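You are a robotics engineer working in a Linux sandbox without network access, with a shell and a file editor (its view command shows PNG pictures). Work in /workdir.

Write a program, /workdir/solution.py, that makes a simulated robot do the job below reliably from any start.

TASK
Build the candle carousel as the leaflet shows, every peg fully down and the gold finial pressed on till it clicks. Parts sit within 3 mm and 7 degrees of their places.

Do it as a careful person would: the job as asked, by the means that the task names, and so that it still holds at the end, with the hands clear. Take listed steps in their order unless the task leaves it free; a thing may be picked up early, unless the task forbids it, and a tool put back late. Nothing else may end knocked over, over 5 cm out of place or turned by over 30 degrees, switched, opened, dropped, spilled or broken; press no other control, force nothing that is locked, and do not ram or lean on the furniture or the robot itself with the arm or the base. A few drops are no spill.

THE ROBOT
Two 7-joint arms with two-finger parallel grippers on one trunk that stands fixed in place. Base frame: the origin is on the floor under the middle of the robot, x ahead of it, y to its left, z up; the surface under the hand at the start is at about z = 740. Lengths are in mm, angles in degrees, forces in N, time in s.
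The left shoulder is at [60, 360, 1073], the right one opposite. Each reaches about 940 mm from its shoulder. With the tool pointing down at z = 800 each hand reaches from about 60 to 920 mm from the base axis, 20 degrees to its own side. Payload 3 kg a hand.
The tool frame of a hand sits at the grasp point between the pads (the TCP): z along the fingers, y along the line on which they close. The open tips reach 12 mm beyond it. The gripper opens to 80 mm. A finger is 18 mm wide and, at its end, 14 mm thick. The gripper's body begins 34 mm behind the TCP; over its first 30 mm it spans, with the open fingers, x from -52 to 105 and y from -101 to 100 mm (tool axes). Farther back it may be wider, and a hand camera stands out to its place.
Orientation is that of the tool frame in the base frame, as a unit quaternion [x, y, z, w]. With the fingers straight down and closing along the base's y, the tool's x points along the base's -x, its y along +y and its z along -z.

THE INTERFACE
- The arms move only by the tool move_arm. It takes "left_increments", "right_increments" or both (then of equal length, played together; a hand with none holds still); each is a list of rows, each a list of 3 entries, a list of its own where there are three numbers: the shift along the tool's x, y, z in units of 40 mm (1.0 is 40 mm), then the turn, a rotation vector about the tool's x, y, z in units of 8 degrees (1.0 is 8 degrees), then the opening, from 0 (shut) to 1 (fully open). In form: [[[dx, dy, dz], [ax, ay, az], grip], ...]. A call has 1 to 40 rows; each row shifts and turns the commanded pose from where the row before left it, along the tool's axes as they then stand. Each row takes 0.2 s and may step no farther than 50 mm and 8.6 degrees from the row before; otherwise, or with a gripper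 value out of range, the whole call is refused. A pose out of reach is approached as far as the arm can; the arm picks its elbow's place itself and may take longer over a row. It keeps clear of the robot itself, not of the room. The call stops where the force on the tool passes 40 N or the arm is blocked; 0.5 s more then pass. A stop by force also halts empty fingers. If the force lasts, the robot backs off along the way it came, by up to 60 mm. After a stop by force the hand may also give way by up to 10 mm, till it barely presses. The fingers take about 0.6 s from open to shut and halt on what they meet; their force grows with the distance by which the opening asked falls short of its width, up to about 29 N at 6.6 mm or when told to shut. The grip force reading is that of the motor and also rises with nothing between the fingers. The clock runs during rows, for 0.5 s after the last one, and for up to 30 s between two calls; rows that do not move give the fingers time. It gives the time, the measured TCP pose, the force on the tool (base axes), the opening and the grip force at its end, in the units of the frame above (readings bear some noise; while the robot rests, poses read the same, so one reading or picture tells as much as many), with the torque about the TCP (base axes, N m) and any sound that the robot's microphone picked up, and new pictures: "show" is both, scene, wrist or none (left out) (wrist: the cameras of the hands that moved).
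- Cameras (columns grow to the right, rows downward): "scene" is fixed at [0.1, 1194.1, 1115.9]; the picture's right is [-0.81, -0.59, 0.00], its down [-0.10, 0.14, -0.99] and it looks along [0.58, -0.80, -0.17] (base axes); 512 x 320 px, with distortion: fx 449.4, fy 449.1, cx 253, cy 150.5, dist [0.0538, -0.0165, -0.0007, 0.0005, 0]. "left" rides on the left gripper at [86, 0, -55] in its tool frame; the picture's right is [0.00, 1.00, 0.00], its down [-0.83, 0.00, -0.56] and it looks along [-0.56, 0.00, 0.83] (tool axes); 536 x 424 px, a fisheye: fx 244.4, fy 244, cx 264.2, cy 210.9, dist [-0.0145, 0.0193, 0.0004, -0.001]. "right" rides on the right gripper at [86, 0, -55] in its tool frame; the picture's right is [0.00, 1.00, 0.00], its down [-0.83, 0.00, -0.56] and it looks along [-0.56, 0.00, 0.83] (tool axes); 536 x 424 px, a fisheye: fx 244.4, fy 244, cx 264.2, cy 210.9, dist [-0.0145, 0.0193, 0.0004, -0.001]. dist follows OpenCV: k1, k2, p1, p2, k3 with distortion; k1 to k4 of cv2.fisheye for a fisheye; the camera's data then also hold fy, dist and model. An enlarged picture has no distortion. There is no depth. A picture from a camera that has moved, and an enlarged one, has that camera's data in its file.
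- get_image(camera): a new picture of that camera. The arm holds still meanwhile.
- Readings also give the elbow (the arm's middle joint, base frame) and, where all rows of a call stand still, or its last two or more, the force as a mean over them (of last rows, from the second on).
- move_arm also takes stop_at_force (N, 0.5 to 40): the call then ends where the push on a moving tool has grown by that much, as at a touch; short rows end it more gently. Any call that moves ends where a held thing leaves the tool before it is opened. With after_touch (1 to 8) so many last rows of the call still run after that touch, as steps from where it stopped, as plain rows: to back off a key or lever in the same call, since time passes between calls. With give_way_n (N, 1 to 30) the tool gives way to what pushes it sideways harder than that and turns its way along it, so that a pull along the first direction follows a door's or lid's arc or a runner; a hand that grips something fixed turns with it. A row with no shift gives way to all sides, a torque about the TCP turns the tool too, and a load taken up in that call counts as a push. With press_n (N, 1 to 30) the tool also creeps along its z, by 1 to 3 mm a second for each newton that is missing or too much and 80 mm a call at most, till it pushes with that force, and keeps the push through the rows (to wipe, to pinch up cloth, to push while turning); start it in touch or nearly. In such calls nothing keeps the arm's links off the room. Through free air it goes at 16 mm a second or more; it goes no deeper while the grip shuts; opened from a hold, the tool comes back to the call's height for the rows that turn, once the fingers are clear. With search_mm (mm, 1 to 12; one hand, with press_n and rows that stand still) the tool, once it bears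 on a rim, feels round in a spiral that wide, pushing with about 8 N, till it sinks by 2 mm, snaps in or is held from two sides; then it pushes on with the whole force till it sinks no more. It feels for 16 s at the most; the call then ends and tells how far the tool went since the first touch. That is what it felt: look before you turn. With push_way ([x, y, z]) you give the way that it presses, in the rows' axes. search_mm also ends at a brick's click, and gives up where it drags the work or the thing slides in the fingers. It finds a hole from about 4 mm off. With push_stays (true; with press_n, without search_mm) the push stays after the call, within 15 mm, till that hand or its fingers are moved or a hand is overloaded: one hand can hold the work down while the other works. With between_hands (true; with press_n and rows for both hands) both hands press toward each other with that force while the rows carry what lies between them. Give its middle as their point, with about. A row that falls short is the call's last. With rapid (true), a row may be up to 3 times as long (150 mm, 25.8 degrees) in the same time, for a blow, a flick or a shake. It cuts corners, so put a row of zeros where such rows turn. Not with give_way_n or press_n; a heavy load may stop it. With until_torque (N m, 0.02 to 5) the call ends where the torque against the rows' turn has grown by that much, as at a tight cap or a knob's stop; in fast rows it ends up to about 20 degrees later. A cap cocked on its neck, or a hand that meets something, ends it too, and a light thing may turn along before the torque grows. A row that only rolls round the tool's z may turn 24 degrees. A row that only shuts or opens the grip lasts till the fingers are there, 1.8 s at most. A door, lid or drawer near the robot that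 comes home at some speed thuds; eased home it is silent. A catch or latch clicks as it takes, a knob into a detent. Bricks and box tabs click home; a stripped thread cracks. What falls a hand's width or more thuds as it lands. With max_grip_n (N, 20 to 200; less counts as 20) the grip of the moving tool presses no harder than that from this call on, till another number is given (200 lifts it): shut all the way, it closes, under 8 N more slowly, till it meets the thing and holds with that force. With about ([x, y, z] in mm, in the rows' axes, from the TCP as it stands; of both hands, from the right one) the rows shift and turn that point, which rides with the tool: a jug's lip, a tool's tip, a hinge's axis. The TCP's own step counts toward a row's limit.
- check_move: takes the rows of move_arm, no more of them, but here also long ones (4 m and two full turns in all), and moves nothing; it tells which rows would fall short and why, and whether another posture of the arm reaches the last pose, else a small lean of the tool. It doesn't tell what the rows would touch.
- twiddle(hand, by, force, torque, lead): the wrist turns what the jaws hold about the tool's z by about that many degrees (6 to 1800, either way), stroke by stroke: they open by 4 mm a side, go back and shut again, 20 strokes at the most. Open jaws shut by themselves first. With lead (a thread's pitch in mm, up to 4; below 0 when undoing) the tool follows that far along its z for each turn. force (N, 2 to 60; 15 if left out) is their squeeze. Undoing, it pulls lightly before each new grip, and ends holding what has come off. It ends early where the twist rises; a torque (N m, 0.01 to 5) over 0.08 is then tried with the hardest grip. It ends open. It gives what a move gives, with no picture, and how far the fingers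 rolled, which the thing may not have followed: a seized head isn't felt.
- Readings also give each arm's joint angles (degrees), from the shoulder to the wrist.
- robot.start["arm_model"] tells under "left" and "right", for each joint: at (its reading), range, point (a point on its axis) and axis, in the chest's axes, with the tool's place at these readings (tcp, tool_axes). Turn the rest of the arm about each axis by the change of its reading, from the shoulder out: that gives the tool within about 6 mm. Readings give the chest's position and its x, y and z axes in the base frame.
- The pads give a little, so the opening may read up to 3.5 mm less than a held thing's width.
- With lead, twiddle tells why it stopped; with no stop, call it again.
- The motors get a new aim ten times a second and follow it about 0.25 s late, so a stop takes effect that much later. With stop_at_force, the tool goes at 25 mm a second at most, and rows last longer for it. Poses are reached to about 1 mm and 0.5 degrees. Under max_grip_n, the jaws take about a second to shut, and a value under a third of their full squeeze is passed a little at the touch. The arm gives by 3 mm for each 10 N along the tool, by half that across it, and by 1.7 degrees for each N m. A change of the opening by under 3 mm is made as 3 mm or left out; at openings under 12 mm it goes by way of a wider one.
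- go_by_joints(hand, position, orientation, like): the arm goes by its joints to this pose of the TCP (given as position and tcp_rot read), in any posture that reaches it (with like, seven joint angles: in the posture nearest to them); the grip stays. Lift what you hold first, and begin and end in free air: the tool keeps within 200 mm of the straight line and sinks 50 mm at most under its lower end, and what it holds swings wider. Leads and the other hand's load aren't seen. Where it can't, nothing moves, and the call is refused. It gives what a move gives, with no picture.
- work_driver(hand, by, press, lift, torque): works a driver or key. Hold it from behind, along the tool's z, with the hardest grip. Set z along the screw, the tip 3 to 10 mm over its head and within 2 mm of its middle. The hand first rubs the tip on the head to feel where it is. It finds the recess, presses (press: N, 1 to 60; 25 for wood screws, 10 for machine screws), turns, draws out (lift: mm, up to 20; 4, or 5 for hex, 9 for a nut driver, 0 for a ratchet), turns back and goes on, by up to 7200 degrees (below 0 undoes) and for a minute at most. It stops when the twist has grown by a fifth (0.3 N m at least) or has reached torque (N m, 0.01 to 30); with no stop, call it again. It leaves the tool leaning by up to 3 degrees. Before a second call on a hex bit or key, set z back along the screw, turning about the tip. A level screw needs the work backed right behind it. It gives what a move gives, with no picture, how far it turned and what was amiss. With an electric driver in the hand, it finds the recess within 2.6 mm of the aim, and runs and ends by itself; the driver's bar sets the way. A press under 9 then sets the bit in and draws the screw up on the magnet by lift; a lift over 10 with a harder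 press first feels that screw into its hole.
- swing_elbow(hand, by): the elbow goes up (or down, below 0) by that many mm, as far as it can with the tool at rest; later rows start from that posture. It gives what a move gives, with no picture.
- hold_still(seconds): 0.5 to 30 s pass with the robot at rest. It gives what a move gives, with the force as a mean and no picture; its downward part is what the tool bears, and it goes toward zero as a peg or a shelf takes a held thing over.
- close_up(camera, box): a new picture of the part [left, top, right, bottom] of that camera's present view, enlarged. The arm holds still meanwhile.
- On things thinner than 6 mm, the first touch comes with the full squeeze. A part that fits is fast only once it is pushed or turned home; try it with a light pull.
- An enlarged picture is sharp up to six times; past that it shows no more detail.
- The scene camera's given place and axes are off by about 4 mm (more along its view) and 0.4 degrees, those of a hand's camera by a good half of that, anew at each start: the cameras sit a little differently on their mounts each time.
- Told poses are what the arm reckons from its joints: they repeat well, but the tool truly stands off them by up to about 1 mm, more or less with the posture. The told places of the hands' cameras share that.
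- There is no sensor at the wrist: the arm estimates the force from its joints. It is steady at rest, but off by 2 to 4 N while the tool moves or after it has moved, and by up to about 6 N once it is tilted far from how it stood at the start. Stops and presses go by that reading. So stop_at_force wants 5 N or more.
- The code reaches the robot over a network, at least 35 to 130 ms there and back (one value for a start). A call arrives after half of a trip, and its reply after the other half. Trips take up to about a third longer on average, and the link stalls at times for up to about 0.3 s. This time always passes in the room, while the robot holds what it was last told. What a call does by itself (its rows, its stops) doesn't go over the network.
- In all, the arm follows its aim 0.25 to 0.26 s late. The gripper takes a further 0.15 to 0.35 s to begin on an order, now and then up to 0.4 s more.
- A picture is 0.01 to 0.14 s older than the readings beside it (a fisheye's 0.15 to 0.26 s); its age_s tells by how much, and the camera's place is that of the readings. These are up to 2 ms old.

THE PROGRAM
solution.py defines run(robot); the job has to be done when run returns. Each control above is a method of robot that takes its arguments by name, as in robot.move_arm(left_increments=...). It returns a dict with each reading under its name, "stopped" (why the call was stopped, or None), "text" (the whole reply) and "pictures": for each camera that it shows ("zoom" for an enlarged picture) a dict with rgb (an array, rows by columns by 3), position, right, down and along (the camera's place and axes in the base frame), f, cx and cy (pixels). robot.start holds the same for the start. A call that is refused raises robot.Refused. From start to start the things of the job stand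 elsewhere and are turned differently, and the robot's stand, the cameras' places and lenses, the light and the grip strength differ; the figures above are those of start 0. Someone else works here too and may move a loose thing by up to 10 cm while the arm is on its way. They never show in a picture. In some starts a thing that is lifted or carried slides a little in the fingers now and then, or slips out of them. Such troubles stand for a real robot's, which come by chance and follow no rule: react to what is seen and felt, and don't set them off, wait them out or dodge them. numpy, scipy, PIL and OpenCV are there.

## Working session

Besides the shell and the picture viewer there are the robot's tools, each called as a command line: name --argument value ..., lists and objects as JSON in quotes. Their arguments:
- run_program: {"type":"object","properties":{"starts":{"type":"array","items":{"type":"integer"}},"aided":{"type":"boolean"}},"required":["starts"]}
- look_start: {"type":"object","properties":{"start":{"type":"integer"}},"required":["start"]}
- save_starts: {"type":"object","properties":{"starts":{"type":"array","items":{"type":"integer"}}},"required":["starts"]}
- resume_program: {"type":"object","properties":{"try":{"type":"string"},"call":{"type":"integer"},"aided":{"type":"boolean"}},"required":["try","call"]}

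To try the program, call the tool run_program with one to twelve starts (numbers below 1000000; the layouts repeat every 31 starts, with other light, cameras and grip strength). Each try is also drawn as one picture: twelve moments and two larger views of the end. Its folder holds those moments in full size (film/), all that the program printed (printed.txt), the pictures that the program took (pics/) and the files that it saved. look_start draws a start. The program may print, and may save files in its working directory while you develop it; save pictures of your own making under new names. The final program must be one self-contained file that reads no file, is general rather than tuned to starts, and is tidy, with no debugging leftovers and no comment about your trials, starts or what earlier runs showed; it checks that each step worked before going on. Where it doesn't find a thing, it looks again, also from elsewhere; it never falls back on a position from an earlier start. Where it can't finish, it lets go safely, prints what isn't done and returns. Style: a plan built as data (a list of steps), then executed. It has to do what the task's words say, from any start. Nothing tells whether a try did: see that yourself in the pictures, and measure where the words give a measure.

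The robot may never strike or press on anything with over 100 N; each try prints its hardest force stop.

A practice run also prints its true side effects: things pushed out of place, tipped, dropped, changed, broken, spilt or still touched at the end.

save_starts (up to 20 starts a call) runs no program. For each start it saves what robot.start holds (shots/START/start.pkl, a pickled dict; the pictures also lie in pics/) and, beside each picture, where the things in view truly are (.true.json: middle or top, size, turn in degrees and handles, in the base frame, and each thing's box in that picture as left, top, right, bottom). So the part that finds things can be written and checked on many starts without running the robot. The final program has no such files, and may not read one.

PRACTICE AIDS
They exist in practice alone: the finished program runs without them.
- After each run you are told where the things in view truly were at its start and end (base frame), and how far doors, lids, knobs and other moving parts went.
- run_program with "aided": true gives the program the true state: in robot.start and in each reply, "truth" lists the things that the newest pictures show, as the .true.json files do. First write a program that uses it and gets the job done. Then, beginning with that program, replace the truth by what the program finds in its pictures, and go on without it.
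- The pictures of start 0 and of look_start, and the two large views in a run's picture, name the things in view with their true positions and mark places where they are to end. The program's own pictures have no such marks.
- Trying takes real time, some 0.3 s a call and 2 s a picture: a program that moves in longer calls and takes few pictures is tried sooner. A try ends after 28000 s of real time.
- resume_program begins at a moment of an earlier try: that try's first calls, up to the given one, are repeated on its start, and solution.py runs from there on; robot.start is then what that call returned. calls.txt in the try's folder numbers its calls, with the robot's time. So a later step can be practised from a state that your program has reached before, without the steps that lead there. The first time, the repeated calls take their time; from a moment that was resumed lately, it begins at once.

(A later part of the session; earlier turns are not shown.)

```bash
cd /workdir && cat src/h_scene.py src/i_grips.py
```

```text
# ---------------------------------------------------------------- what is where

TABLE = 740.0
CORNER, CELLS = np.array([250, -900]), np.array([1000, 1800])


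@dataclass(eq=False)
class Thing:
    kind: Kind
    T: np.ndarray
    state: str = 'loose'    # or 'held', 'built' or 'lost'
    base: 'Thing' = None    # what it has been set into
    layings: int = 0        # how often it has been laid down for a new grip
    misses: int = 0         # how often it did not go in

    @property
    def middle(self):
        return carry(self.T, self.kind.shape.middle)

    @property
    def points(self):
        return carry(self.T, self.kind.points)

    @property
    def root(self):
        return self.base.root if self.base else self

    def rests_on(self, other):
        return self is other or (self.base is not None and self.base.rests_on(other))

    @property
    def racked(self):
        return self.kind is VANE and self.T[2, 2] > 0.99

    def lies_on(self, tray):
        return tray.kind in TRAYS and self.kind in PARTS and (np.abs(carry(inv(tray.T), self.middle)) < (150, 130, 99)).all()


def joined(things, T):
    """The things as one shape, in the axes of T."""
    shape = Shape()
    for thing in things:
        shape.include(thing.kind.shape, inv(T) @ thing.T)
    return shape


def cells(points):
    """The points' places in a map of the table, one cell to the millimetre."""
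    return tuple(np.moveaxis(np.clip(points[..., :2] - CORNER, 0, CELLS - 1).astype(int), -1, 0))


def disc(radius):
    return cv2.getStructuringElement(cv2.MORPH_ELLIPSE, (2 * int(radius) + 1,) * 2)


def relief(things):
    """The map of the height of whatever is uppermost."""
    heights = np.full(CELLS, TABLE, np.float32)
    for thing in things:
        points = thing.points
        np.maximum.at(heights, cells(points), points[:, 2])
    return cv2.morphologyEx(heights, cv2.MORPH_CLOSE, np.ones((7, 7), np.uint8))


def solids_of(things, near, within=120):
    close = [t for t in things if norm((t.middle - near)[:2]) < t.kind.radius + within]
    return np.concatenate([NOTHING] + [place_planes(t.T, t.kind.shape.solids) for t in close])


def surfaced(kind, T, eye, others):
    """The pose, brought toward the eye if it is sunk into the table or a tray."""
    points, floor = carry(T, kind.points), TABLE + 3 * Thing(kind, T).racked
    for tray in others:
        if tray.kind in TRAYS and kind not in FITTINGS:
            floor = floor + 8 * (np.abs(carry(inv(tray.T), points)[:, :2]) < (146, 126)).all(1)
    way = eye - points.mean(0)
    return pose(at=way / max(way[2], 0.5 * norm(way)) * max(0, (floor - 1 - points[:, 2]).max())) @ T


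def refine(kind, T, views, others, spread, slack):
    """How well the pictures bear out the best pose near T, and that pose."""
    solids = solids_of(others, carry(T, kind.shape.middle))
    T = polish(kind.shape, T, views, spread * 0.7 ** np.arange(1 + np.log(0.75 / spread) // np.log(0.7)), slack, solids)
    T = fit(kind.shape, T, views, (1.0, 0.6), np.array(slack) / 3, solids)
    shown = max(view.visible(carry(T, kind.points[::9]), solids).mean() for view in views)
    score = rate(kind.shape, T[None], views, 0.8, solids, 300)[0] * min(1, shown / 0.6) * (1 - 0.2 * (T[2, 2] < -0.4))
    return score, surfaced(kind, T, np.mean([view.eye for view in views], 0), others)


def distinct(kind, poses, count):
    """The first so many of the poses that differ from each other."""
    chosen, marks = [], kind.points[::len(kind.points) // 8] * ((1, 1, 1) if kind.fold else (0, 0, 1))
    for T in poses:
        if all(norm(carry(T, marks) - carry(other, marks), axis=1).mean() > 2 * kind.pitch for other in chosen):
            chosen.append(T)
        if len(chosen) == count:
            break
    return chosen


class Scene:
    """The table and the things that have been found on it."""

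    def __init__(self):
        self.things, self.table = [], np.ones(CELLS, np.uint8)
        self.ghosts = []    # finds that a closer look did not bear out

    def all(self, *kinds, state=None):
        return [t for t in self.things if t.kind in kinds and state in (None, t.state)]

    def but(self, *things):
        return [t for t in self.things if t not in things and t.state in ('loose', 'built')]

    def carried_by(self, thing):
        """The thing and all that goes with it when it is slid."""
        return [t for t in self.but() if t.rests_on(thing) or t.lies_on(thing)]

    def front(self):
        return min(t.points[:, 0].min() for t in self.all(*TRAYS))

    def move(self, thing, T):
        """Gives a thing a new pose; what is built on it goes along."""
        change = T @ inv(thing.T)
        for other in self.things:
            if other.rests_on(thing):
                other.T = change @ other.T

    def forget(self, things):
        self.things = [t for t in self.things if t not in things]

    def find_table(self, views):
        """Marks the table's top: the outline round its blue."""
        points = np.dstack([*(np.indices(CELLS // 2) * 2 + CORNER[:, None, None] + 1), np.full(CELLS // 2, TABLE)])
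        blue = sum(view.look_up(view.paint, BLUE, points) * view.holds(view.project(points)) for view in views)
        blue = cv2.morphologyEx(cv2.morphologyEx(np.uint8(blue > 0.6), cv2.MORPH_OPEN, disc(4)), cv2.MORPH_CLOSE, disc(20))
        _, labels, stats, _ = cv2.connectedComponentsWithStats(blue)
        large = np.uint8((stats[labels, 4] > 0.2 * stats[1:, 4].max()) & (labels > 0))
        self.table = cv2.fillConvexPoly(self.table * 0, 2 * cv2.convexHull(cv2.findNonZero(large)), 1)

    def guesses(self, kind, views, things):
        """The resting poses of a kind that the pictures bear out best."""
        spots = np.mgrid[0:CELLS[0]:kind.pitch, 0:CELLS[1]:kind.pitch].reshape(2, -1).T + CORNER
        spots = spots[cv2.dilate(self.table, disc(8))[cells(spots)] > 0]
        floor = relief([t for t in things if (t.kind in FITTINGS or t.base) and kind not in FITTINGS])[cells(spots)]
        spots = np.column_stack([spots, floor])[floor < TABLE + 40]
        likely = np.zeros(len(spots), bool)
        for height in np.unique(carry(kind.resting, kind.key[:3])[:, 2].round()):
            keys = spots + height * UP
            for view in views:
                paint = view.look_up(view.paint, kind.key[3], keys + prism(ring(8, 5), 0, 0)[:5, None]).max(0)
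                keep = view.holds(view.project(keys)) & (paint > 0.5) & ~likely
                for thing in things:
                    keep[keep] = ~hidden(keys[keep] + 6 * UP, view.eye, place_planes(thing.T, thing.kind.shape.solids))
                likely |= keep
        spots, found = spots[likely], []
        block = np.unique(spots[:, :2] // (40 * kind.pitch), axis=0, return_inverse=True)[1]
        for i in np.unique(block):
            group = spots[block == i]
            group = group[np.argsort(norm(group - group.mean(0), axis=1))]
            for rest in kind.resting:
                poses = pose(at=group) @ rest
                score = rate(kind.shape, poses, views, 0.6 * kind.pitch, count=60) * (1 - 0.2 * (rest[2, 2] < -0.4))
                found.append((score.max(), poses[score.argmax()]))
        return [T for _, T in sorted(found, key=lambda pair: -pair[0])]

    def is_taken(self, kind, T):
        """Whether the pose is off the table, runs into something or is that of a thing that is known already."""
        others = [t for t in self.but() if (t.kind in FITTINGS) == (kind in FITTINGS)]
        solids, points = solids_of(others, carry(T, kind.shape.middle), kind.radius), carry(T, kind.shape.skin[::7, :3])
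        gap = depths(solids, points).min(0, initial=99)
        twins = [t for t in others + self.ghosts if t.kind is kind and norm(t.middle - points.mean(0)) < 40]
        return ((gap < 2).mean() > 0.3 or (gap < -3).mean() > 0.04 or self.table[cells(points)].mean() < 0.45
                or any((cKDTree(t.points[:, :2]).query(points[:, :2])[0] < 3).mean() > 0.7 for t in twins))

    def accept(self, kind, poses, views, spread, slack, least):
        """Refines the poses and keeps the best as things."""
        rated = [refine(kind, T, views, self.but(), spread, slack) for T in poses]
        for score, T in sorted(rated, key=lambda pair: -pair[0]):
            if not self.is_taken(kind, T): LOG.append((kind.name, score, T, len(self.all(kind)) < kind.count and score > least))  #DEV
            if score > least and len(self.all(kind)) < kind.count and not self.is_taken(kind, T):
                self.things.append(Thing(kind, T))

    def correct(self, thing, poses, views, least=0.2):
        """Moves a tray or the plinth to the best fit near some poses; tells whether the pictures bear that out."""
        score, T = max((refine(thing.kind, T, views, self.but(thing), 3, FLAT) for T in poses), key=lambda pair: pair[0])
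        LOG.append((thing.kind.name, score, T, 'correct'))  #DEV
        if score > least:
            likes = T @ round_about(thing.kind.fold)
            self.move(thing, likes[apart(likes, thing.T)[1].argmin()])
        return score > least

    def follow(self, thing, views):
        """Checks that a tray or the plinth is still in its place, and finds it again if it is not."""
        if not self.correct(thing, [thing.T], views, 0.3):
            others = [t for t in self.but() if not t.rests_on(thing)]
            self.correct(thing, distinct(thing.kind, self.guesses(thing.kind, views, others)[:400], 12), views, 0.3)

    def locate_base(self, base, views):
        """Corrects the pose of a base, with the help of what is built on it; gives it as it leans, or None if it is gone."""
        group, spins = [t for t in self.but() if t.rests_on(base)], base.kind in PARTS
        firm, lean = [t for t in group if t.kind is not VANE], 1.5 if spins else 0.2
        for again in (spins, False):
            shape, solids = joined(firm, base.T), solids_of(self.but(*firm), base.middle)
            score, T = locate(shape, base.T, views, solids, (2, 2, 0.7, lean, lean, 3), (5, 5, 0.7, lean, lean, 8))
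            if not again:
                break
            shape, solids = joined(group, base.T), solids_of(self.but(*group), base.middle)
            half = 180 if len(group) > 1 and len(views) > 1 else 180 // base.kind.fold
            turns = np.arange(-half, half, 5)
            scores = [rate(shape, P[None], views, 1.2, solids, 1500)[0] for P in T @ turn('z', turns)]
            best = turns[np.argmax(scores * (1 - np.abs(turns) / 1500))]
            LOG.append((base.kind.name, best, shift(*100 * np.array([max(scores), scores[half // 5], np.median(scores)])), 'sweep'))  #DEV
            if abs(best) <= 5:
                break
            self.move(base, base.T @ turn('z', wrap(heading(T) - heading(base.T)) + best))
        LOG.append((base.kind.name, score, pose(at=(T - base.T)[:3, 3]) @ pose((T @ inv(base.T))[:3, :3]), 'base'))  #DEV
        if score < 0.2:
            return None
        if spins:
            self.move(base.root, pose(at=(T - base.T)[:3, 3] * (1, 1, 0)) @ base.root.T)
        self.move(base, pose(at=T[:3, 3]) @ turn('z', heading(T)))
        return T

    def review(self, thing, views):
        """Corrects a thing's pose from close pictures; tells whether it is there."""
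        kind, others = thing.kind, self.but(thing)
        score, thing.T = refine(kind, thing.T, views, others, 2, FREE)
        LOG.append((kind.name, score, thing.T, 'review'))  #DEV
        if score < 0.45 or (kind is VANE and not thing.racked):
            guesses = [T for T in self.guesses(kind, views, others) if norm(carry(T, kind.shape.middle) - thing.middle) < 30]
            rated = [refine(kind, T, views, others, kind.pitch, FREE) for T in distinct(kind, guesses, 10)]
            score, thing.T = max(rated + [(score, thing.T)], key=lambda pair: pair[0])
            LOG.append((kind.name, score, thing.T, 'again'))  #DEV
        T = fit(kind.shape, thing.T, views, (0.5, 0.3), FREE, solids_of(others, thing.middle))
        thing.T = surfaced(kind, T, views[-1].eye, others)
        return score > 0.38

    def search(self, kind, views, least=0.27):
        """Adds the things of a kind that are still missing and that the pictures show; tells if all are known."""
        if len(self.all(kind)) == kind.count:
            return True
        tray, holders, enough = HOLDERS.get(kind, (None, (), 0))
        self.accept(kind, [t.T @ holder for t in self.all(tray) for holder in holders], views, 1.5, FLAT, enough)
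        missing = kind.count - len(self.all(kind))
        if missing:
            guesses = (T for T in self.guesses(kind, views, self.but())[:400] if not self.is_taken(kind, T))
            self.accept(kind, distinct(kind, guesses, 8 + 8 * missing), views, kind.pitch, kind.slack, least)
        return len(self.all(kind)) == kind.count
LOG=[]  #DEV


# ---------------------------------------------------------------- ways to hold the parts

# The tool's pose in the part's axes as the fingers begin to close, and once the part has come to rest in them.
GRIP = np.dtype([('tool', float, (4, 4)), ('held', float, (4, 4)), ('width', int), ('opening', int), ('cost', float),
                 ('firm', bool)])
FLIPS = round_about(2)
ANY, STEEP = np.arange(-90, 91, 15), np.arange(-45, 46, 15)


def across_axis(height, width, fold=0, cost=0.0, pitches=ANY, backs=(0, 3, 6), frame=SAME):
    """Grips across a turned part's axis; pitched ones are also drawn back from it, for a part that lies."""
    frames = turn('z', np.arange(0, 360 / fold if fold else 1, 15)) @ shift(z=height) @ frame
    return [(tool, tool, width, width + 10, cost + (back / 7) ** 2, True)
            for pitch in pitches for back in (backs if abs(pitch) >= 30 else backs[:1])
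            for tool in frames @ shift(back * np.sign(pitch)) @ turn('y', pitch) @ DOWN @ shift(z=-2)]


def across_bar(frames, width, cost=0.0, rolls=(0,), backs=(0, 3, 6), pitches=STEEP, skews=(0,), firm=True):
    """Grips that close along a frame's y and come from its z; rolled or skewed ones turn the bar square as they close."""
    grips = []
    for pitch, back, roll, skew in combinations(pitches, backs, rolls, skews):
        tails = shift(z=back) @ turn('y', pitch) @ DOWN @ shift(z=-2) @ FLIPS
        opening = width + (10 if firm else 7) + (7 if width < 3 else 0) + min(abs(roll), 20) // 4 + abs(skew) // 3
        price = cost + (back / 7) ** 2 + min(abs(roll) / 13, 1.8) ** 2 + (skew / 18) ** 2
        grips += [(tool, held, width, opening, price, firm)
                  for tool, held in zip(product(frames, turn('x', roll), turn('z', skew), tails), product(frames, tails))]
    return grips


def by_tenon():
    """Grips on the two ends of a vane's tenon, with the inner finger just clear of the bar."""
    grips = []
    for pitch in ANY:
        c, s = np.cos(np.radians(pitch)), abs(np.sin(np.radians(pitch)))
        tcp = shift(np.sign(pitch) * max(0, 12 * s - 9 * c - 2.5), 0, 1.5 + 12 * c + 9 * s)
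        tools = turn('x', 180) @ turn('z', 90) @ tcp @ turn('y', pitch) @ DOWN @ FLIPS
        grips += [(tool, tool, 10, 20, 1.5, False) for tool in tools]
    return grips


def pinches(heights, width, cost=0.0, backs=(3, 6)):
    """Rough grips on a round part that lies: shallow, skewed or off the middle of the pads."""
    return across_bar(shift(z=heights) @ turn('y', 90), width, cost, backs=backs, skews=(0, -15, 15, -30, 30), firm=False)


def families(kind):
    """The grips on a kind of part that are tried first."""
    if kind is VANE:
        blade = shift(86, 0, 4.7) @ tipped(-60, 120, axis='x') @ shift(z=9)
        sides = shift(20, 0, 5) @ tipped(90, -90, 180, axis='x')
        return (sum((across_bar(shift(x, 0, 5), 9, (x - 13) / 12, (0, -8, 8, -16, 16, -22, 22)) for x in (13, 18, 23)), [])
                + across_bar(shift([18, 23, 26], 0, 5), 9, 0.8, backs=(0, 3, 5), pitches=(-37, -22, -8, 8, 22, 37))
                + across_bar(sides, 10, 0.5, (0, -8, 8, -16, 16), (3, 6), (-30, -15, 0, 15, 30))
                + across_bar(blade, 2, 0, (0, -10, 10, -20, 20, -28, 28), (0, 3), (-30, 0, 30), firm=False) + by_tenon())
    deep = (0, 3, 6, 8.5)
    return {PLINTH: across_bar(turn('z', 60) @ shift(74, 0, 35) @ round_about(24)[:12], 21, backs=(0,)),
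            RIGHT_TRAY: across_bar(shift([-30, -65, -100], -60, 20), 26, backs=(0, 3)),
            TURNTABLE: across_axis(122, 6, 3, 0.3, STEEP, (0,)) + across_axis(70, 12, 3, 0, ANY, (0,)),
            SNOWMAN: across_axis(42, 19) + across_axis(22, 23, cost=0.5),
            PILLAR: across_axis(85, 17) + across_axis(52, 17, cost=0.2),
            CANDLE: sum((across_axis(z, 13, cost=cost, backs=deep) for z, cost in ((43, 0), (50, 0.4), (30, 0.3))), []),
            CANOPY: across_bar(shift(44, 0, 6), 25, backs=(0, 3)),
            HUB: across_axis(15, 56, 6, backs=(0,)) + across_axis(9, 56, 6, 1, STEEP, (0,), DOWN),
            FINIAL: across_axis(25, 20)}[kind]


def rough_families(kind):
    """The grips that only serve to get a part out of an awkward place."""
    if kind is VANE:
        bar = product(shift([1, 9, 17, 25, 33], 0, 5), tipped(0, 90, -90, 180, axis='x'))
        options = {'backs': (5, 8.5), 'pitches': (-40, -20, 0, 20, 40), 'firm': False}
        return (across_bar(bar, 10, 0, (0, -15, 15, -30, 30, 45), skews=(0, -20, 20), **options)
                + across_bar(shift(z=-1) @ tipped(90, -90, axis='x'), 22, 0, (0, -15, 15), **options))
    ends = across_bar(shift(z=30) @ turn('x', 90), 60, 2, backs=(3, 6), firm=False)
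    return {SNOWMAN: pinches([15, 21], 23) + pinches([38, 44], 19, 0.3) + pinches([61], 12, 0.6) + pinches([0], 6, 1, (0, 2)) + ends,
            FINIAL: pinches([20, 25, 30], 20) + pinches([2], 15, 1),
            PILLAR: pinches([18, 52, 86], 17), CANDLE: pinches([10, 28, 44], 13, backs=(6, 8.5))}.get(kind, [])


@cache
def grips_of(kind, rough=False):
    """The grips on a kind of part in which only the pads touch it."""
    grips = np.array(rough_families(kind) if rough else families(kind), GRIP)
    held, first, index = unique_holds(grips)
    clear = []
    for T, width in zip(held, grips['width'][first].tolist()):
        gaps = depths(np.concatenate([hand_shape(width).solids, CAMERA.solids]), carry(inv(T), kind.points[::3])).min(1)
        clear.append(gaps[:4].min() > -0.7 and gaps[4:].min() > 4)
    return grips[np.array(clear, bool)[index]]


def unique_holds(grips):
    """The different ways in which the grips end up, the first grip of each, and which one each grip has."""
    held, first, index = np.unique(grips['held'].round(3) + 0.0, axis=0, return_index=True, return_inverse=True)
    return held, first, index.ravel()


def are_square(grips):
    """Which of the grips leave the part as it is when the fingers close."""
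    return np.isclose(grips['tool'], grips['held']).all((1, 2))


def likenesses(kind):
    """The turns after which a part looks the same."""
    return round_about(kind.fold or 24)


def levelled(kind, T):
    """The same pose; a round part's is turned about its axis so that its y is level."""
    return T if kind.fold else T @ turn('z', np.degrees(np.arctan2(T[2, 1], T[2, 0])))
```

```bash
cd /workdir && cat src/j_plan.py
```

```text
# ---------------------------------------------------------------- the leaflet

@dataclass(eq=False)
class Step:
    """One line of the leaflet: the parts of a kind go into their seats in a base."""
    kind: Kind
    base: Kind
    seats: np.ndarray    # the parts' poses in the base's axes
    depth: float         # how far a part goes in
    knob: tuple          # the point of a part on which to press it home
    gap: float = 20      # the height over the hole from which the camera sees both
    sag: float = 0       # how far its own weight tips it in its seat
    clicks: bool = False

    @cached_property
    def tip(self):
        """The point of a part that goes in first."""
        return self.kind.points[:, 2].min() * UP

    @cached_property
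    def mouth(self):
        """Where that point enters, in the axes of the seat."""
        return self.tip + self.depth * UP


def in_ring(radius, count, start, z):
    return round_about(count, start) @ shift(radius, 0, z)


STEPS = [Step(TURNTABLE, PLINTH, in_ring(0, 1, 0, 8), 12, (0, 0, 140), gap=45),
         Step(SNOWMAN, TURNTABLE, in_ring(30, 3, 60, 15), 10, (0, 0, 60)),
         Step(PILLAR, PLINTH, in_ring(68, 3, 0, 8), 12, (0, 0, 104)),
         Step(CANDLE, PLINTH, in_ring(74, 3, 60, 20), 13, (0, 0, 58)),
         Step(CANOPY, PLINTH, in_ring(0, 1, 0, 100), 48, (32, 0, 8), gap=30),
         Step(HUB, PLINTH, in_ring(0, 1, 30, 130), 18, (0, 0, 33), gap=45),
         Step(FINIAL, HUB, in_ring(0, 1, 0, 24), 9, (0, 0, 42), clicks=True),
         Step(VANE, HUB, in_ring(19, 6, 0, 24), 12, (3, 0, 10), sag=7)]


def step_of(thing):
    return next(step for step in STEPS if step.kind is thing.kind)


def seats_of(scene, step):
    """The seats of a step in the base frame, upright."""
    base = scene.all(step.base)[0]
    return pose(at=(base.T @ step.seats)[:, :3, 3]) @ turn('z', heading(base.T) + heading(step.seats))


def free_seats(scene, step):
    built = scene.all(step.kind, state='built')
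    return np.array([T for T in seats_of(scene, step) if all(norm((T - t.T)[:3, 3]) > 9 for t in built)])


# ---------------------------------------------------------------- choosing a grasp

APPROACH = 22    # how far the fingers come in along their own line


class Room:
    """The space that the things leave for a hand that comes from above; a lenient room asks for less margin."""

    def __init__(self, things, lenient=False):
        self.lenient, maps = lenient, [relief(things)]
        for growth in (1, 2, 3, 4, 5):
            maps.append(cv2.dilate(maps[-1], disc(growth)))
        self.maps = np.stack(maps)

    @staticmethod
    def levels(points, level):
        """The map for each point of a hand: the wider apart the points, the more the things are grown."""
        return np.maximum(level, 3 * (points[:, 2] < -33) + 2 * (points[:, 2] < -110))

    def rise(self, poses, points, level=5):
        """How far the poses must rise for the points to pass over everything."""
        P = carry(poses, points)
        return (self.maps[(self.levels(points, level), *cells(P))] - P[..., 2]).max()

    def crowding(self, poses, points):
        """A cost for how near the hand's points come to things; infinite where they would touch."""
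        P, body = carry(poses.astype(np.float32), points.astype(np.float32)), points[:, 2] < -33
        (i, j), cost = cells(P), np.zeros(len(poses))
        for level, price in ((3, 0.3), (2, 1.0), (1, 3.0), (0, np.inf)) if self.lenient else ((3, 0.3), (2, 1.0), (1, np.inf)):
            margin = np.where(body, 1 + 3 * level, 0.8 * level - 0.1 - (level == 0))
            cost[(self.maps[self.levels(points, level + 2 * body), i, j] + margin > P[..., 2]).any(1)] = price
        return cost

    def cost(self, arm, poses, grips, cost, around=None):
        """Adds to a cost that of each pose (one row for each grip); the hand is to come in from a way back, around."""
        tilt = angle(poses[..., :3, 2], -UP)
        cost = np.where(tilt < 91 + 5 * self.lenient, cost + 0.6 * (tilt / 45) ** 2, np.inf)
        todo = np.isfinite(cost)
        cost[todo] += self.arm_cost(arm, poses[todo])
        for width, opening in np.unique(grips[['width', 'opening']]).tolist():
            closed, opened = hand_points(width), hand_points(opening)
            checks = [(self, 0, opened[opened[:, 2] > 5]), (self, 0, closed[closed[:, 2] > -33]), (self, 0, opened)]
            for room, back, points in checks + [(around, APPROACH, opened)] * bool(around):
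                todo = np.isfinite(cost) & ((grips['width'] == width) & (grips['opening'] == opening))[:, None]
                batches = np.array_split(poses[todo] @ shift(z=-back), 1 + todo.sum() // 200)
                cost[todo] += np.concatenate([room.crowding(batch, points) for batch in batches]) * 0.7
        return cost

    def arm_cost(self, arm, poses):
        """A cost for the arm's strain and for earlier failures at the poses; infinite where it would touch things."""
        cost = np.maximum(arm.strain(poses, self.lenient), arm.strain(raised(poses, 50), self.lenient))
        for failure in arm.failures:
            cost += 3 * (norm((poses - failure)[:, :3] / (0.4, 0.4, 0.4, 25), axis=(1, 2)) < 1)
        wrist, forearm = arm.wrist(poses)
        rim = np.vstack([prism(ring(65, 12), -45, -45)[:12], prism(ring(30, 6), -75, -75)[:6]])
        for centre in (wrist[:, None], (wrist + 120 * forearm)[:, None]):
            cost[(self.maps[-1 - self.lenient][cells(centre + rim)] > (centre + rim)[..., 2] + 5 * self.lenient).any(1)] = np.inf
        return cost


@dataclass(eq=False)
class Grasp:
    thing: Thing
    arm: Arm
    grip: np.void
    tool: np.ndarray
    seat: np.ndarray    # the seat that it is meant for


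def hands_clear(between, first, second):
    """Whether one hand keeps clear of another at each of some poses in that other's axes."""
    clear = np.ones(len(between), bool)
    for fingers, gap in ((True, 6), (False, 18)):
        tree = cKDTree(first[(first[:, 2] > -33) == fingers])
        for back in (0, 20, 45):
            distance = tree.query(carry(between[clear] @ shift(z=-back), second), distance_upper_bound=35)[0]
            clear[clear] = (distance > gap + 12 * (second[:, 2] < -33)).all(1)
    return clear


def blindness(step, grip):
    """A cost for how badly the camera sees the mouth of the hole past the part and the fingers."""
    mouth, camera = step.tip - step.gap * UP, grip['held'] @ MOUNT
    solids = np.concatenate([step.kind.shape.solids, place_planes(grip['held'], hand_shape(int(grip['width'])).solids)])
    sight = camera[:3, 3] - mouth
    slope = angle(sight, UP)
    unseen = hidden(mouth[None], camera[:3, 3], solids)[0] or angle(-sight, camera[:3, 2]) > 45
    return 4 * unseen + ((slope - np.clip(slope, 30, 75)) / 15) ** 2


TURNINGS = product(spin(np.array([(x, y, 0) for x in range(-90, 91, 15) for y in range(-45, 46, 15)])), round_about(24), DOWN)
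SLIDES = [(0, -30), (-30, 0), (-25, -25), (0, -60), (-60, 0), (-45, -45), (-60, 30), (0, -90), (-90, 0), (-85, -40), (-115, 0)]
HANDING, DETOUR, NEVER = 6, 9, 30    # the costs of handing a vane over, of any other change of grip, and of no way


class Planner:
    """Weighs the ways to take the parts of a step and to set them in."""

    def __init__(self, scene, arms, step):
        self.scene, self.arms, self.step, self.room = scene, arms, step, Room(scene.but())
        self.grips, self.seats, self.turns = grips_of(step.kind), free_seats(scene, step), likenesses(step.kind)

    def least(self, room, arm, poses, grips, name, cost, around=None):
        """For each grip and pose of the part, the least cost of the hand there, and the part's likeness for it."""
        tools = product(poses, self.turns)[None] @ grips[name][:, None]
        cost = room.cost(arm, tools, grips, cost[:, None], around).reshape(len(grips), len(poses), -1)
        return cost.min(2), poses @ self.turns[cost.argmin(2)]

    def settings(self, room, arm, grips):
        """For each grip and free seat, the least cost of setting the part in, and the part's pose then."""
        own = np.array([blindness(self.step, grip) if grip['firm'] else np.inf for grip in grips])
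        cost, poses = self.least(room, arm, self.seats, grips, 'held', own)
        return np.where(cost < 11 + 6 * room.lenient, cost, np.inf), poses

    @cached_property
    def direct(self):
        """For each arm, grip and free seat, the cost of setting the part in at once."""
        _, first, index = unique_holds(self.grips)
        return np.array([self.settings(self.room, arm, self.grips[first])[0][index] for arm in self.arms])

    @cached_property
    def onward(self):
        """The same, if the grip may be changed on the way."""
        best = np.minimum(self.direct.min(1, keepdims=True), 10)
        handed = np.where(self.grips['firm'], np.inf, HANDING)[:, None] + best[::-1]
        return np.minimum(np.minimum(self.direct, handed), DETOUR + best.min(0))

    def takings(self, thing, others, grips, last=None):
        """For each arm and grip, the least cost of taking the thing, and the tool's pose then."""
        room, around, T = Room(others), Room(others + [thing]), levelled(thing.kind, thing.T)[None]
        own = np.where(thing.racked & ~(are_square(grips) & grips['firm']), np.inf, grips['cost'])
        cost, poses = zip(*[self.least(room, arm, T, grips, 'tool', own, around) for arm in self.arms])
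        cost, tools = np.array(cost)[..., 0], np.array(poses)[:, :, 0] @ grips['tool']
        if last:
            cost += np.minimum(apart(last.tool, tools)[1] / 40, 1.5)
            cost[int(last.arm is self.arms[0])] += 1.5
        return cost, tools

    def priorities(self, things, costs):
        """What it costs to go on with each thing and seat, with a view to the things and seats that are then left."""
        built = carry(self.seats, self.step.kind.points[::40])
        hindrance = np.array([1 - norm((built - t.T[:3, 3])[..., :2], axis=2).min(1) / 120 for t in things]).clip(0)
        total = costs ** 2 + 3 * costs + 30 * (hindrance.sum(0) - hindrance - hindrance.sum(1, keepdims=True) / 2)
        for t, s in np.ndindex(costs.shape):
            rest = np.delete(np.delete(costs, t, 0), s, 1) ** 2
            total[t, s] += rest[linear_sum_assignment(rest)].sum()
        return total

    def choose(self, things, last=None):
        """The best grasp to go on with; it keeps near the last one, if given."""
        for grips, onward in ((self.grips, self.onward), (grips_of(self.step.kind, True), self.onward.max((0, 1)))):
            if not len(grips):
                break
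            taking, tools = map(np.array, zip(*[self.takings(t, self.scene.but(t), grips, last) for t in things]))
            total = taking[..., None] + onward + (2 * (apart(self.seats, last.seat)[0] > 9) if last else 0)
            best = total.min((1, 2))
            order = self.priorities(things, np.minimum(best, NEVER + self.onward.min((0, 1))))
            order[[last is not None and t is last.thing for t in things]] -= 40
            if np.isfinite(best).any():
                t, s = np.unravel_index(np.where(np.isfinite(best), order, np.inf).argmin(), best.shape)
                a, g = np.unravel_index(total[t, ..., s].argmin(), taking[t].shape)
                return Grasp(things[t], self.arms[a], grips[g], tools[t, a, g], self.seats[s])
        return None

    def tray_move(self, tray, things):
        """A short slide of a tray, clear of everything else, after which things on it can be taken; or None."""
        load = self.scene.carried_by(tray)
        rest, things = self.scene.but(*load), [t for t in things if t in load]
        rim, heights = tray.points[(np.abs(tray.kind.points[:, :2]) > (149, 129)).any(1)][::7], Room(rest).maps[3]
        ways = [(10.0 * len(things), None)]
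        for move in shift(*np.transpose(SLIDES)):
            touches = [(heights[cells(rim + share * move[:3, 3])] > TABLE).sum() for share in np.linspace(0, 1, 8)]
            if max(touches) == touches[0] and norm(move[:3, 3]) / 25 + 2 * len(things) < min(way[0] for way in ways):
                moved = {t: replace(t, T=move @ t.T) for t in load}
                costs = [self.takings(moved[t], rest + [moved[o] for o in load if o is not t], self.grips)[0] for t in things]
                ways.append((sum(min(cost.min() + 1, 10) for cost in costs) + norm(move[:3, 3]) / 25, move))
        return min(ways, key=lambda way: way[0])[1]

    def seat_for(self, arm, wanted):
        """The pose in which to set in the part that is held, in the wanted seat if that can be done."""
        (cost,), (poses,) = self.settings(Room(self.scene.but(), True), arm, arm.hold[None])
        return poses[np.argmin(cost + 4 * (apart(poses, wanted)[0] > 9))] if np.isfinite(cost.min()) else None

    def handover(self, giver):
        """The giver's pose and the other hand's grip for passing a part on, if that brings it nearer to its seat."""
        a = int(giver is self.arms[0])
        square = are_square(self.grips) & self.grips['firm']
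        onward = (self.direct if giver.hold['firm'] else self.onward)[a].min(1)
        cost = np.where(square, onward + self.grips['cost'], np.inf)
        own = np.vstack([hand_points(int(giver.hold[name])) for name in ('width', 'opening')])
        plinth = self.scene.all(PLINTH)[0].T[:3, 3]
        meetings = shift(plinth[0], plinth[1] - np.copysign(170, plinth[1] - giver.load.T[1, 3]), 1030) @ TURNINGS
        best = np.inf, None
        for g in np.argsort(cost)[:np.isfinite(cost).sum()]:
            if cost[g] + 1 > best[0]:
                break
            taken = self.grips[[g] * len(self.turns)]
            taken['tool'] = taken['held'] = self.turns @ taken['tool']
            between = inv(giver.hold['held']) @ taken['tool']
            for k in np.flatnonzero(hands_clear(between, own, hand_points(int(self.grips[g]['opening'])))):
                tools = meetings @ between[k]
                facing = unit(tools[:, :3, 2] - meetings[:, :3, 2])[:, 1] * giver.sign
                total = cost[g] + 4 * (1 - facing) + np.where((facing > 0.6) & (tools[:, 2, 2] < 0.1), 0, np.inf)
                for arm, poses in ((giver, meetings), (self.arms[a], tools)):
                    total += np.maximum(arm.strain(poses), arm.strain(poses @ shift(z=-100))) + (1 + poses[:, 2, 2]) ** 2
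                if total.min() < best[0]:
                    best = total.min(), (meetings[total.argmin()], taken[k])
        return best[1]

    def spots(self, arm, count=3):
        """Flat places within easy reach, well away from anything tall."""
        heights, radius = self.room.maps[1], self.step.kind.radius
        level = (cv2.morphologyEx(heights, cv2.MORPH_GRADIENT, np.ones((3, 3))) < 1) & (heights < TABLE + 10)
        level &= cv2.distanceTransform(np.uint8(relief(self.scene.all(*TRAYS, PLINTH)) == TABLE), cv2.DIST_L2, 5) < 110
        level[:int(self.scene.front()) - CORNER[0]] = False
        flat = cv2.distanceTransform(np.uint8(level) & cv2.erode(self.scene.table, disc(30)), cv2.DIST_L2, 5)
        tall = (heights > TABLE + 35) | (relief(self.scene.all(PLINTH)) > TABLE)
        free = cv2.distanceTransform(np.uint8(~tall), cv2.DIST_L2, 5)
        places = np.mgrid[0:CELLS[0]:10, 0:CELLS[1]:10].reshape(2, -1).T + CORNER
        at = cells(places)
        merit = (np.minimum(flat[at], radius + 30) + 0.3 * np.minimum(free[at], 150)
                 - 0.2 * np.maximum(norm(places - arm.shoulder[:2], axis=1) - 600, 0) - 1000 * (flat[at] < 0.8 * radius))
        spots = []
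        while len(spots) < count and merit.max() > -500:
            spots.append([*places[merit.argmax()], heights[at][merit.argmax()]])
            merit[norm(places - spots[-1][:2], axis=1) < 90] = -1000
        return np.reshape(spots, (-1, 3))

    def laying(self, arm, final=False, anyhow=False):
        """The pose in which to lay down the part that is held; if final, the next grip must be fit for setting it in."""
        kind = self.step.kind
        rests = kind.rests[-1:] if kind.fold == 0 else kind.rests
        if anyhow:
            rests = (DOWN @ inv(pose(arm.hold['held'][:3, :3])))[None]
        middles, lows = carry(rests, kind.shape.middle), carry(rests, kind.points)[..., 2].min(1)
        poses = product(pose(at=self.spots(arm)), round_about(8), shift(-middles[:, 0], -middles[:, 1], -lows) @ rests)
        drops = np.array([1, 5, 10])
        (now,), (turned,) = self.least(self.room, arm, product(shift(z=drops), poses), arm.hold[None], 'held', np.zeros(1))
        now = now.reshape(len(drops), -1) + drops[:, None] / 4
        can = np.flatnonzero(np.isfinite(now.min(0)))
        if not len(can):
            return None
        later = np.full(len(can), float(NEVER))
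        for hand, onward in zip(self.arms, (self.direct if final else self.onward).min(2)):
            useful = onward < DETOUR + self.direct.min()
            if useful.any():
                cost = self.grips['cost'][useful] + onward[useful]
                later = np.minimum(later, self.least(self.room, hand, poses[can], self.grips[useful], 'tool', cost)[0].min(0))
        k = np.argmin(later + now.min(0)[can])
        if final and later[k] > DETOUR + self.direct.min():
            return None
        return turned.reshape(len(drops), -1, 4, 4)[now[:, can[k]].argmin(), can[k]]
```

```bash
cd /workdir && cat src/k_work.py
```

```text
# ---------------------------------------------------------------- getting about and finding things

HIGH = 1090    # a height at which a hand and its load clear everything


class Surveyor:
    """The two arms as they move over the table and look at it."""

    def __init__(self, robot):
        self.scene, self.arms = Scene(), [Arm(robot, 'left'), Arm(robot, 'right')]
        self.troubles = 0    # how often something has gone wrong; each time it looks from somewhere else

    def other(self, arm):
        return self.arms[arm is self.arms[0]]

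    def holder(self):
        return next((arm for arm in self.arms if arm.load), None)

    def route(self, arm, start, end):
        """Stops that lead up from a pose, across over everything, and down to another."""
        ends = np.array([start, end])
        ends[:, 2, 3] = ends[:, 2, 3].max()
        rise = max(0, Room(self.scene.but()).rise(arm.line(*ends, 20), arm.points()) + 20)
        first, second = arm.drawn_in(raised(ends, rise))
        return first, first, second, second, end, end, end, end

    def unwind(self, arm, T):
        """Goes up and then by the joints, in a plain posture, to high over a pose."""
        arm.go(arm.drawn_in(raised(arm.aim, max(0, HIGH - arm.aim[2, 3]))))
        over = arm.drawn_in(raised(T, max(0, HIGH - T[2, 3])))
        if not arm.swing_to(over):
            arm.go(arm.home)
            arm.swing_to(arm.home) or arm.lift_elbow() and arm.swing_to(arm.home)
            arm.swing_to(over)

    def fly(self, arm, T):
        """Takes the hand to a pose, over everything."""
        if arm.wound_up() or not arm.reaches(*self.route(arm, arm.aim, T)):
            self.unwind(arm, T)
            if not arm.reaches(*self.route(arm, arm.aim, T)):
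                raise Trouble(f'the {arm.side} hand cannot reach its place')
        if not arm.go(*self.route(arm, arm.aim, T)):
            raise Trouble(f'the {arm.side} hand did not get to its place')

    def park(self, arm):
        if apart(arm.aim, arm.home)[0] > 20:
            self.fly(arm, arm.home)

    def travel(self, arm, T):
        """Takes the hand to a pose, by the short way if it is near and there is room."""
        distance, turning = apart(arm.aim, T)
        if distance < 60 and turning < 10 and Room(self.scene.but()).rise(arm.line(arm.aim, T, 10), arm.points(), 2) < 0:
            if arm.go(T, T, T, T, pace=30):
                return
        self.park(self.other(arm))
        self.fly(arm, T)

    def look(self, arm, T, region):
        """Two close pictures of a region: from beside a pose, then from the pose or as near above it as there is room."""
        room = Room(self.scene.but())
        asides = pose(at=np.outer((1, -1), 38 * unit(across(T[:3, 1], UP)))) @ T
        rises = np.array([max(0, room.rise(arm.line(P, T, 10), arm.points(), 3) + 4, room.rise(P, arm.points(), 3) + 4)
                          for P in asides])
        side = np.argmin(rises / 20 + np.minimum(arm.strain(asides), 9))
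        self.travel(arm, arm.drawn_in(raised(asides[side], rises[side])))
        views = [arm.zoom(region)]
        T = raised(T, max(0, room.rise(T, arm.points(), 3) + 4))
        over = raised(T, arm.aim[2, 3] - T[2, 3])
        if not arm.go(*[over] * int(rises[side] > 0), T, T, T, T, pace=30):
            raise Trouble(f'the {arm.side} hand did not get to its place')
        return views + [arm.zoom(region)]

    def sheets(self, centre, half, attempt=0, count=2):
        """Sharp pictures of the square of table round a point; each attempt takes them from other places."""
        arm, views = self.holder() or self.arms[int(centre[1] < 0)], []
        centre = np.array([*centre[:2], TABLE + 8])
        for side in (1, -1)[:count]:
            aside = carry(turn('z', 50 * attempt), (0, 100 * side * arm.sign, 0))
            self.travel(arm, arm.station(centre + aside, 390))
            views.append(arm.sheet(centre, half))
        return views

    def overview(self, attempt):
        """Finds the table, the trays, the plinth and the leaflet from high above."""
        views = []
        for arm in self.arms:
            station = arm.station(np.array([700 - 50 * attempt, (250 + 40 * attempt) * arm.sign, TABLE]), 460)
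            arm.go(raised(arm.aim, max(0, HIGH - arm.aim[2, 3])), station)
            if arm.mount is MOUNT:
                arm.calibrate()
            views.append(mosaic(arm.view(), [], np.array([700, 270 * arm.sign, TABLE + 8]), 540, 1.5))
        self.scene.find_table(views)
        return all([self.scene.search(kind, views, 0.15) for kind in FITTINGS])

    def survey(self):
        """Finds everything on the table."""
        scene = self.scene
        any(self.overview(attempt) and all(arm.mount is not MOUNT for arm in self.arms) for attempt in range(3))
        boards = sorted(scene.all(*TRAYS), key=lambda t: t.T[1, 3])
        if len(boards) < 2 or not scene.all(PLINTH):
            raise Trouble('the trays and the plinth were not found')
        scene.table[:max(0, int(scene.front()) - 80 - CORNER[0])] = 0
        sheets = []
        for tray, board in zip((RIGHT_TRAY, LEFT_TRAY), boards):
            sheets.append(self.sheets(board.T[:3, 3], 250))
            board.kind = tray
            scene.correct(board, product(board.T, FLIPS), sheets[-1])
            for kind in PARTS:
                if (kind in (TURNTABLE, PILLAR, CANOPY, SNOWMAN)) == (tray is LEFT_TRAY):
                    scene.search(kind, sheets[-1])
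        (plinth,) = scene.all(PLINTH)
        sheets.append(self.sheets(plinth.T[:3, 3], 150, count=1))
        scene.correct(plinth, product(plinth.T, round_about(12)[:4]), sheets[-1])
        for kind in PARTS:
            if not any(scene.search(kind, views) for views in sheets):
                self.look_for(kind)

    def scan(self, centre, attempt):
        """Looks over the table round a point, for things that have gone from there and for things that are missing."""
        scene, views = self.scene, self.sheets(centre, 250, attempt)
        for thing in scene.all(*TRAYS, PLINTH):
            if norm((thing.middle - centre)[:2]) < 200:
                scene.follow(thing, views)
        near = [t for t in scene.all(*PARTS, state='loose') if np.abs(t.middle - centre)[:2].max() < 220]
        scene.forget([t for t in near if refine(t.kind, t.T, views, scene.but(t), 1.5, FREE)[0] < 0.3])
        for kind in PARTS:
            scene.search(kind, views)

    def look_for(self, kind):
        """Looks for the missing things of a kind: where they were lost, then all over the table; tells if all are known."""
        scene, lost = self.scene, self.scene.all(kind, state='lost')
        scene.forget(lost)
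        trays = [t.middle for t in sorted(scene.all(*TRAYS), key=lambda t: t.T[1, 3])]
        places = [t.middle for t in lost] + trays[::-1 if kind in (TURNTABLE, PILLAR, CANOPY, SNOWMAN) else 1]
        plinth = scene.all(PLINTH)[0].middle
        places += [plinth * (0, 1, 1) + (trays[0][0] - 40, y, 0) for y in (0, 520, -520)]
        for attempt, centre in enumerate(places[:1] * len(lost) + places):
            if len(scene.all(kind)) < kind.count:
                self.scan(centre, attempt + len(scene.ghosts) + 1)
        if len(scene.all(kind)) < kind.count:
            scene.ghosts.clear()
        return len(scene.all(kind)) == kind.count
```

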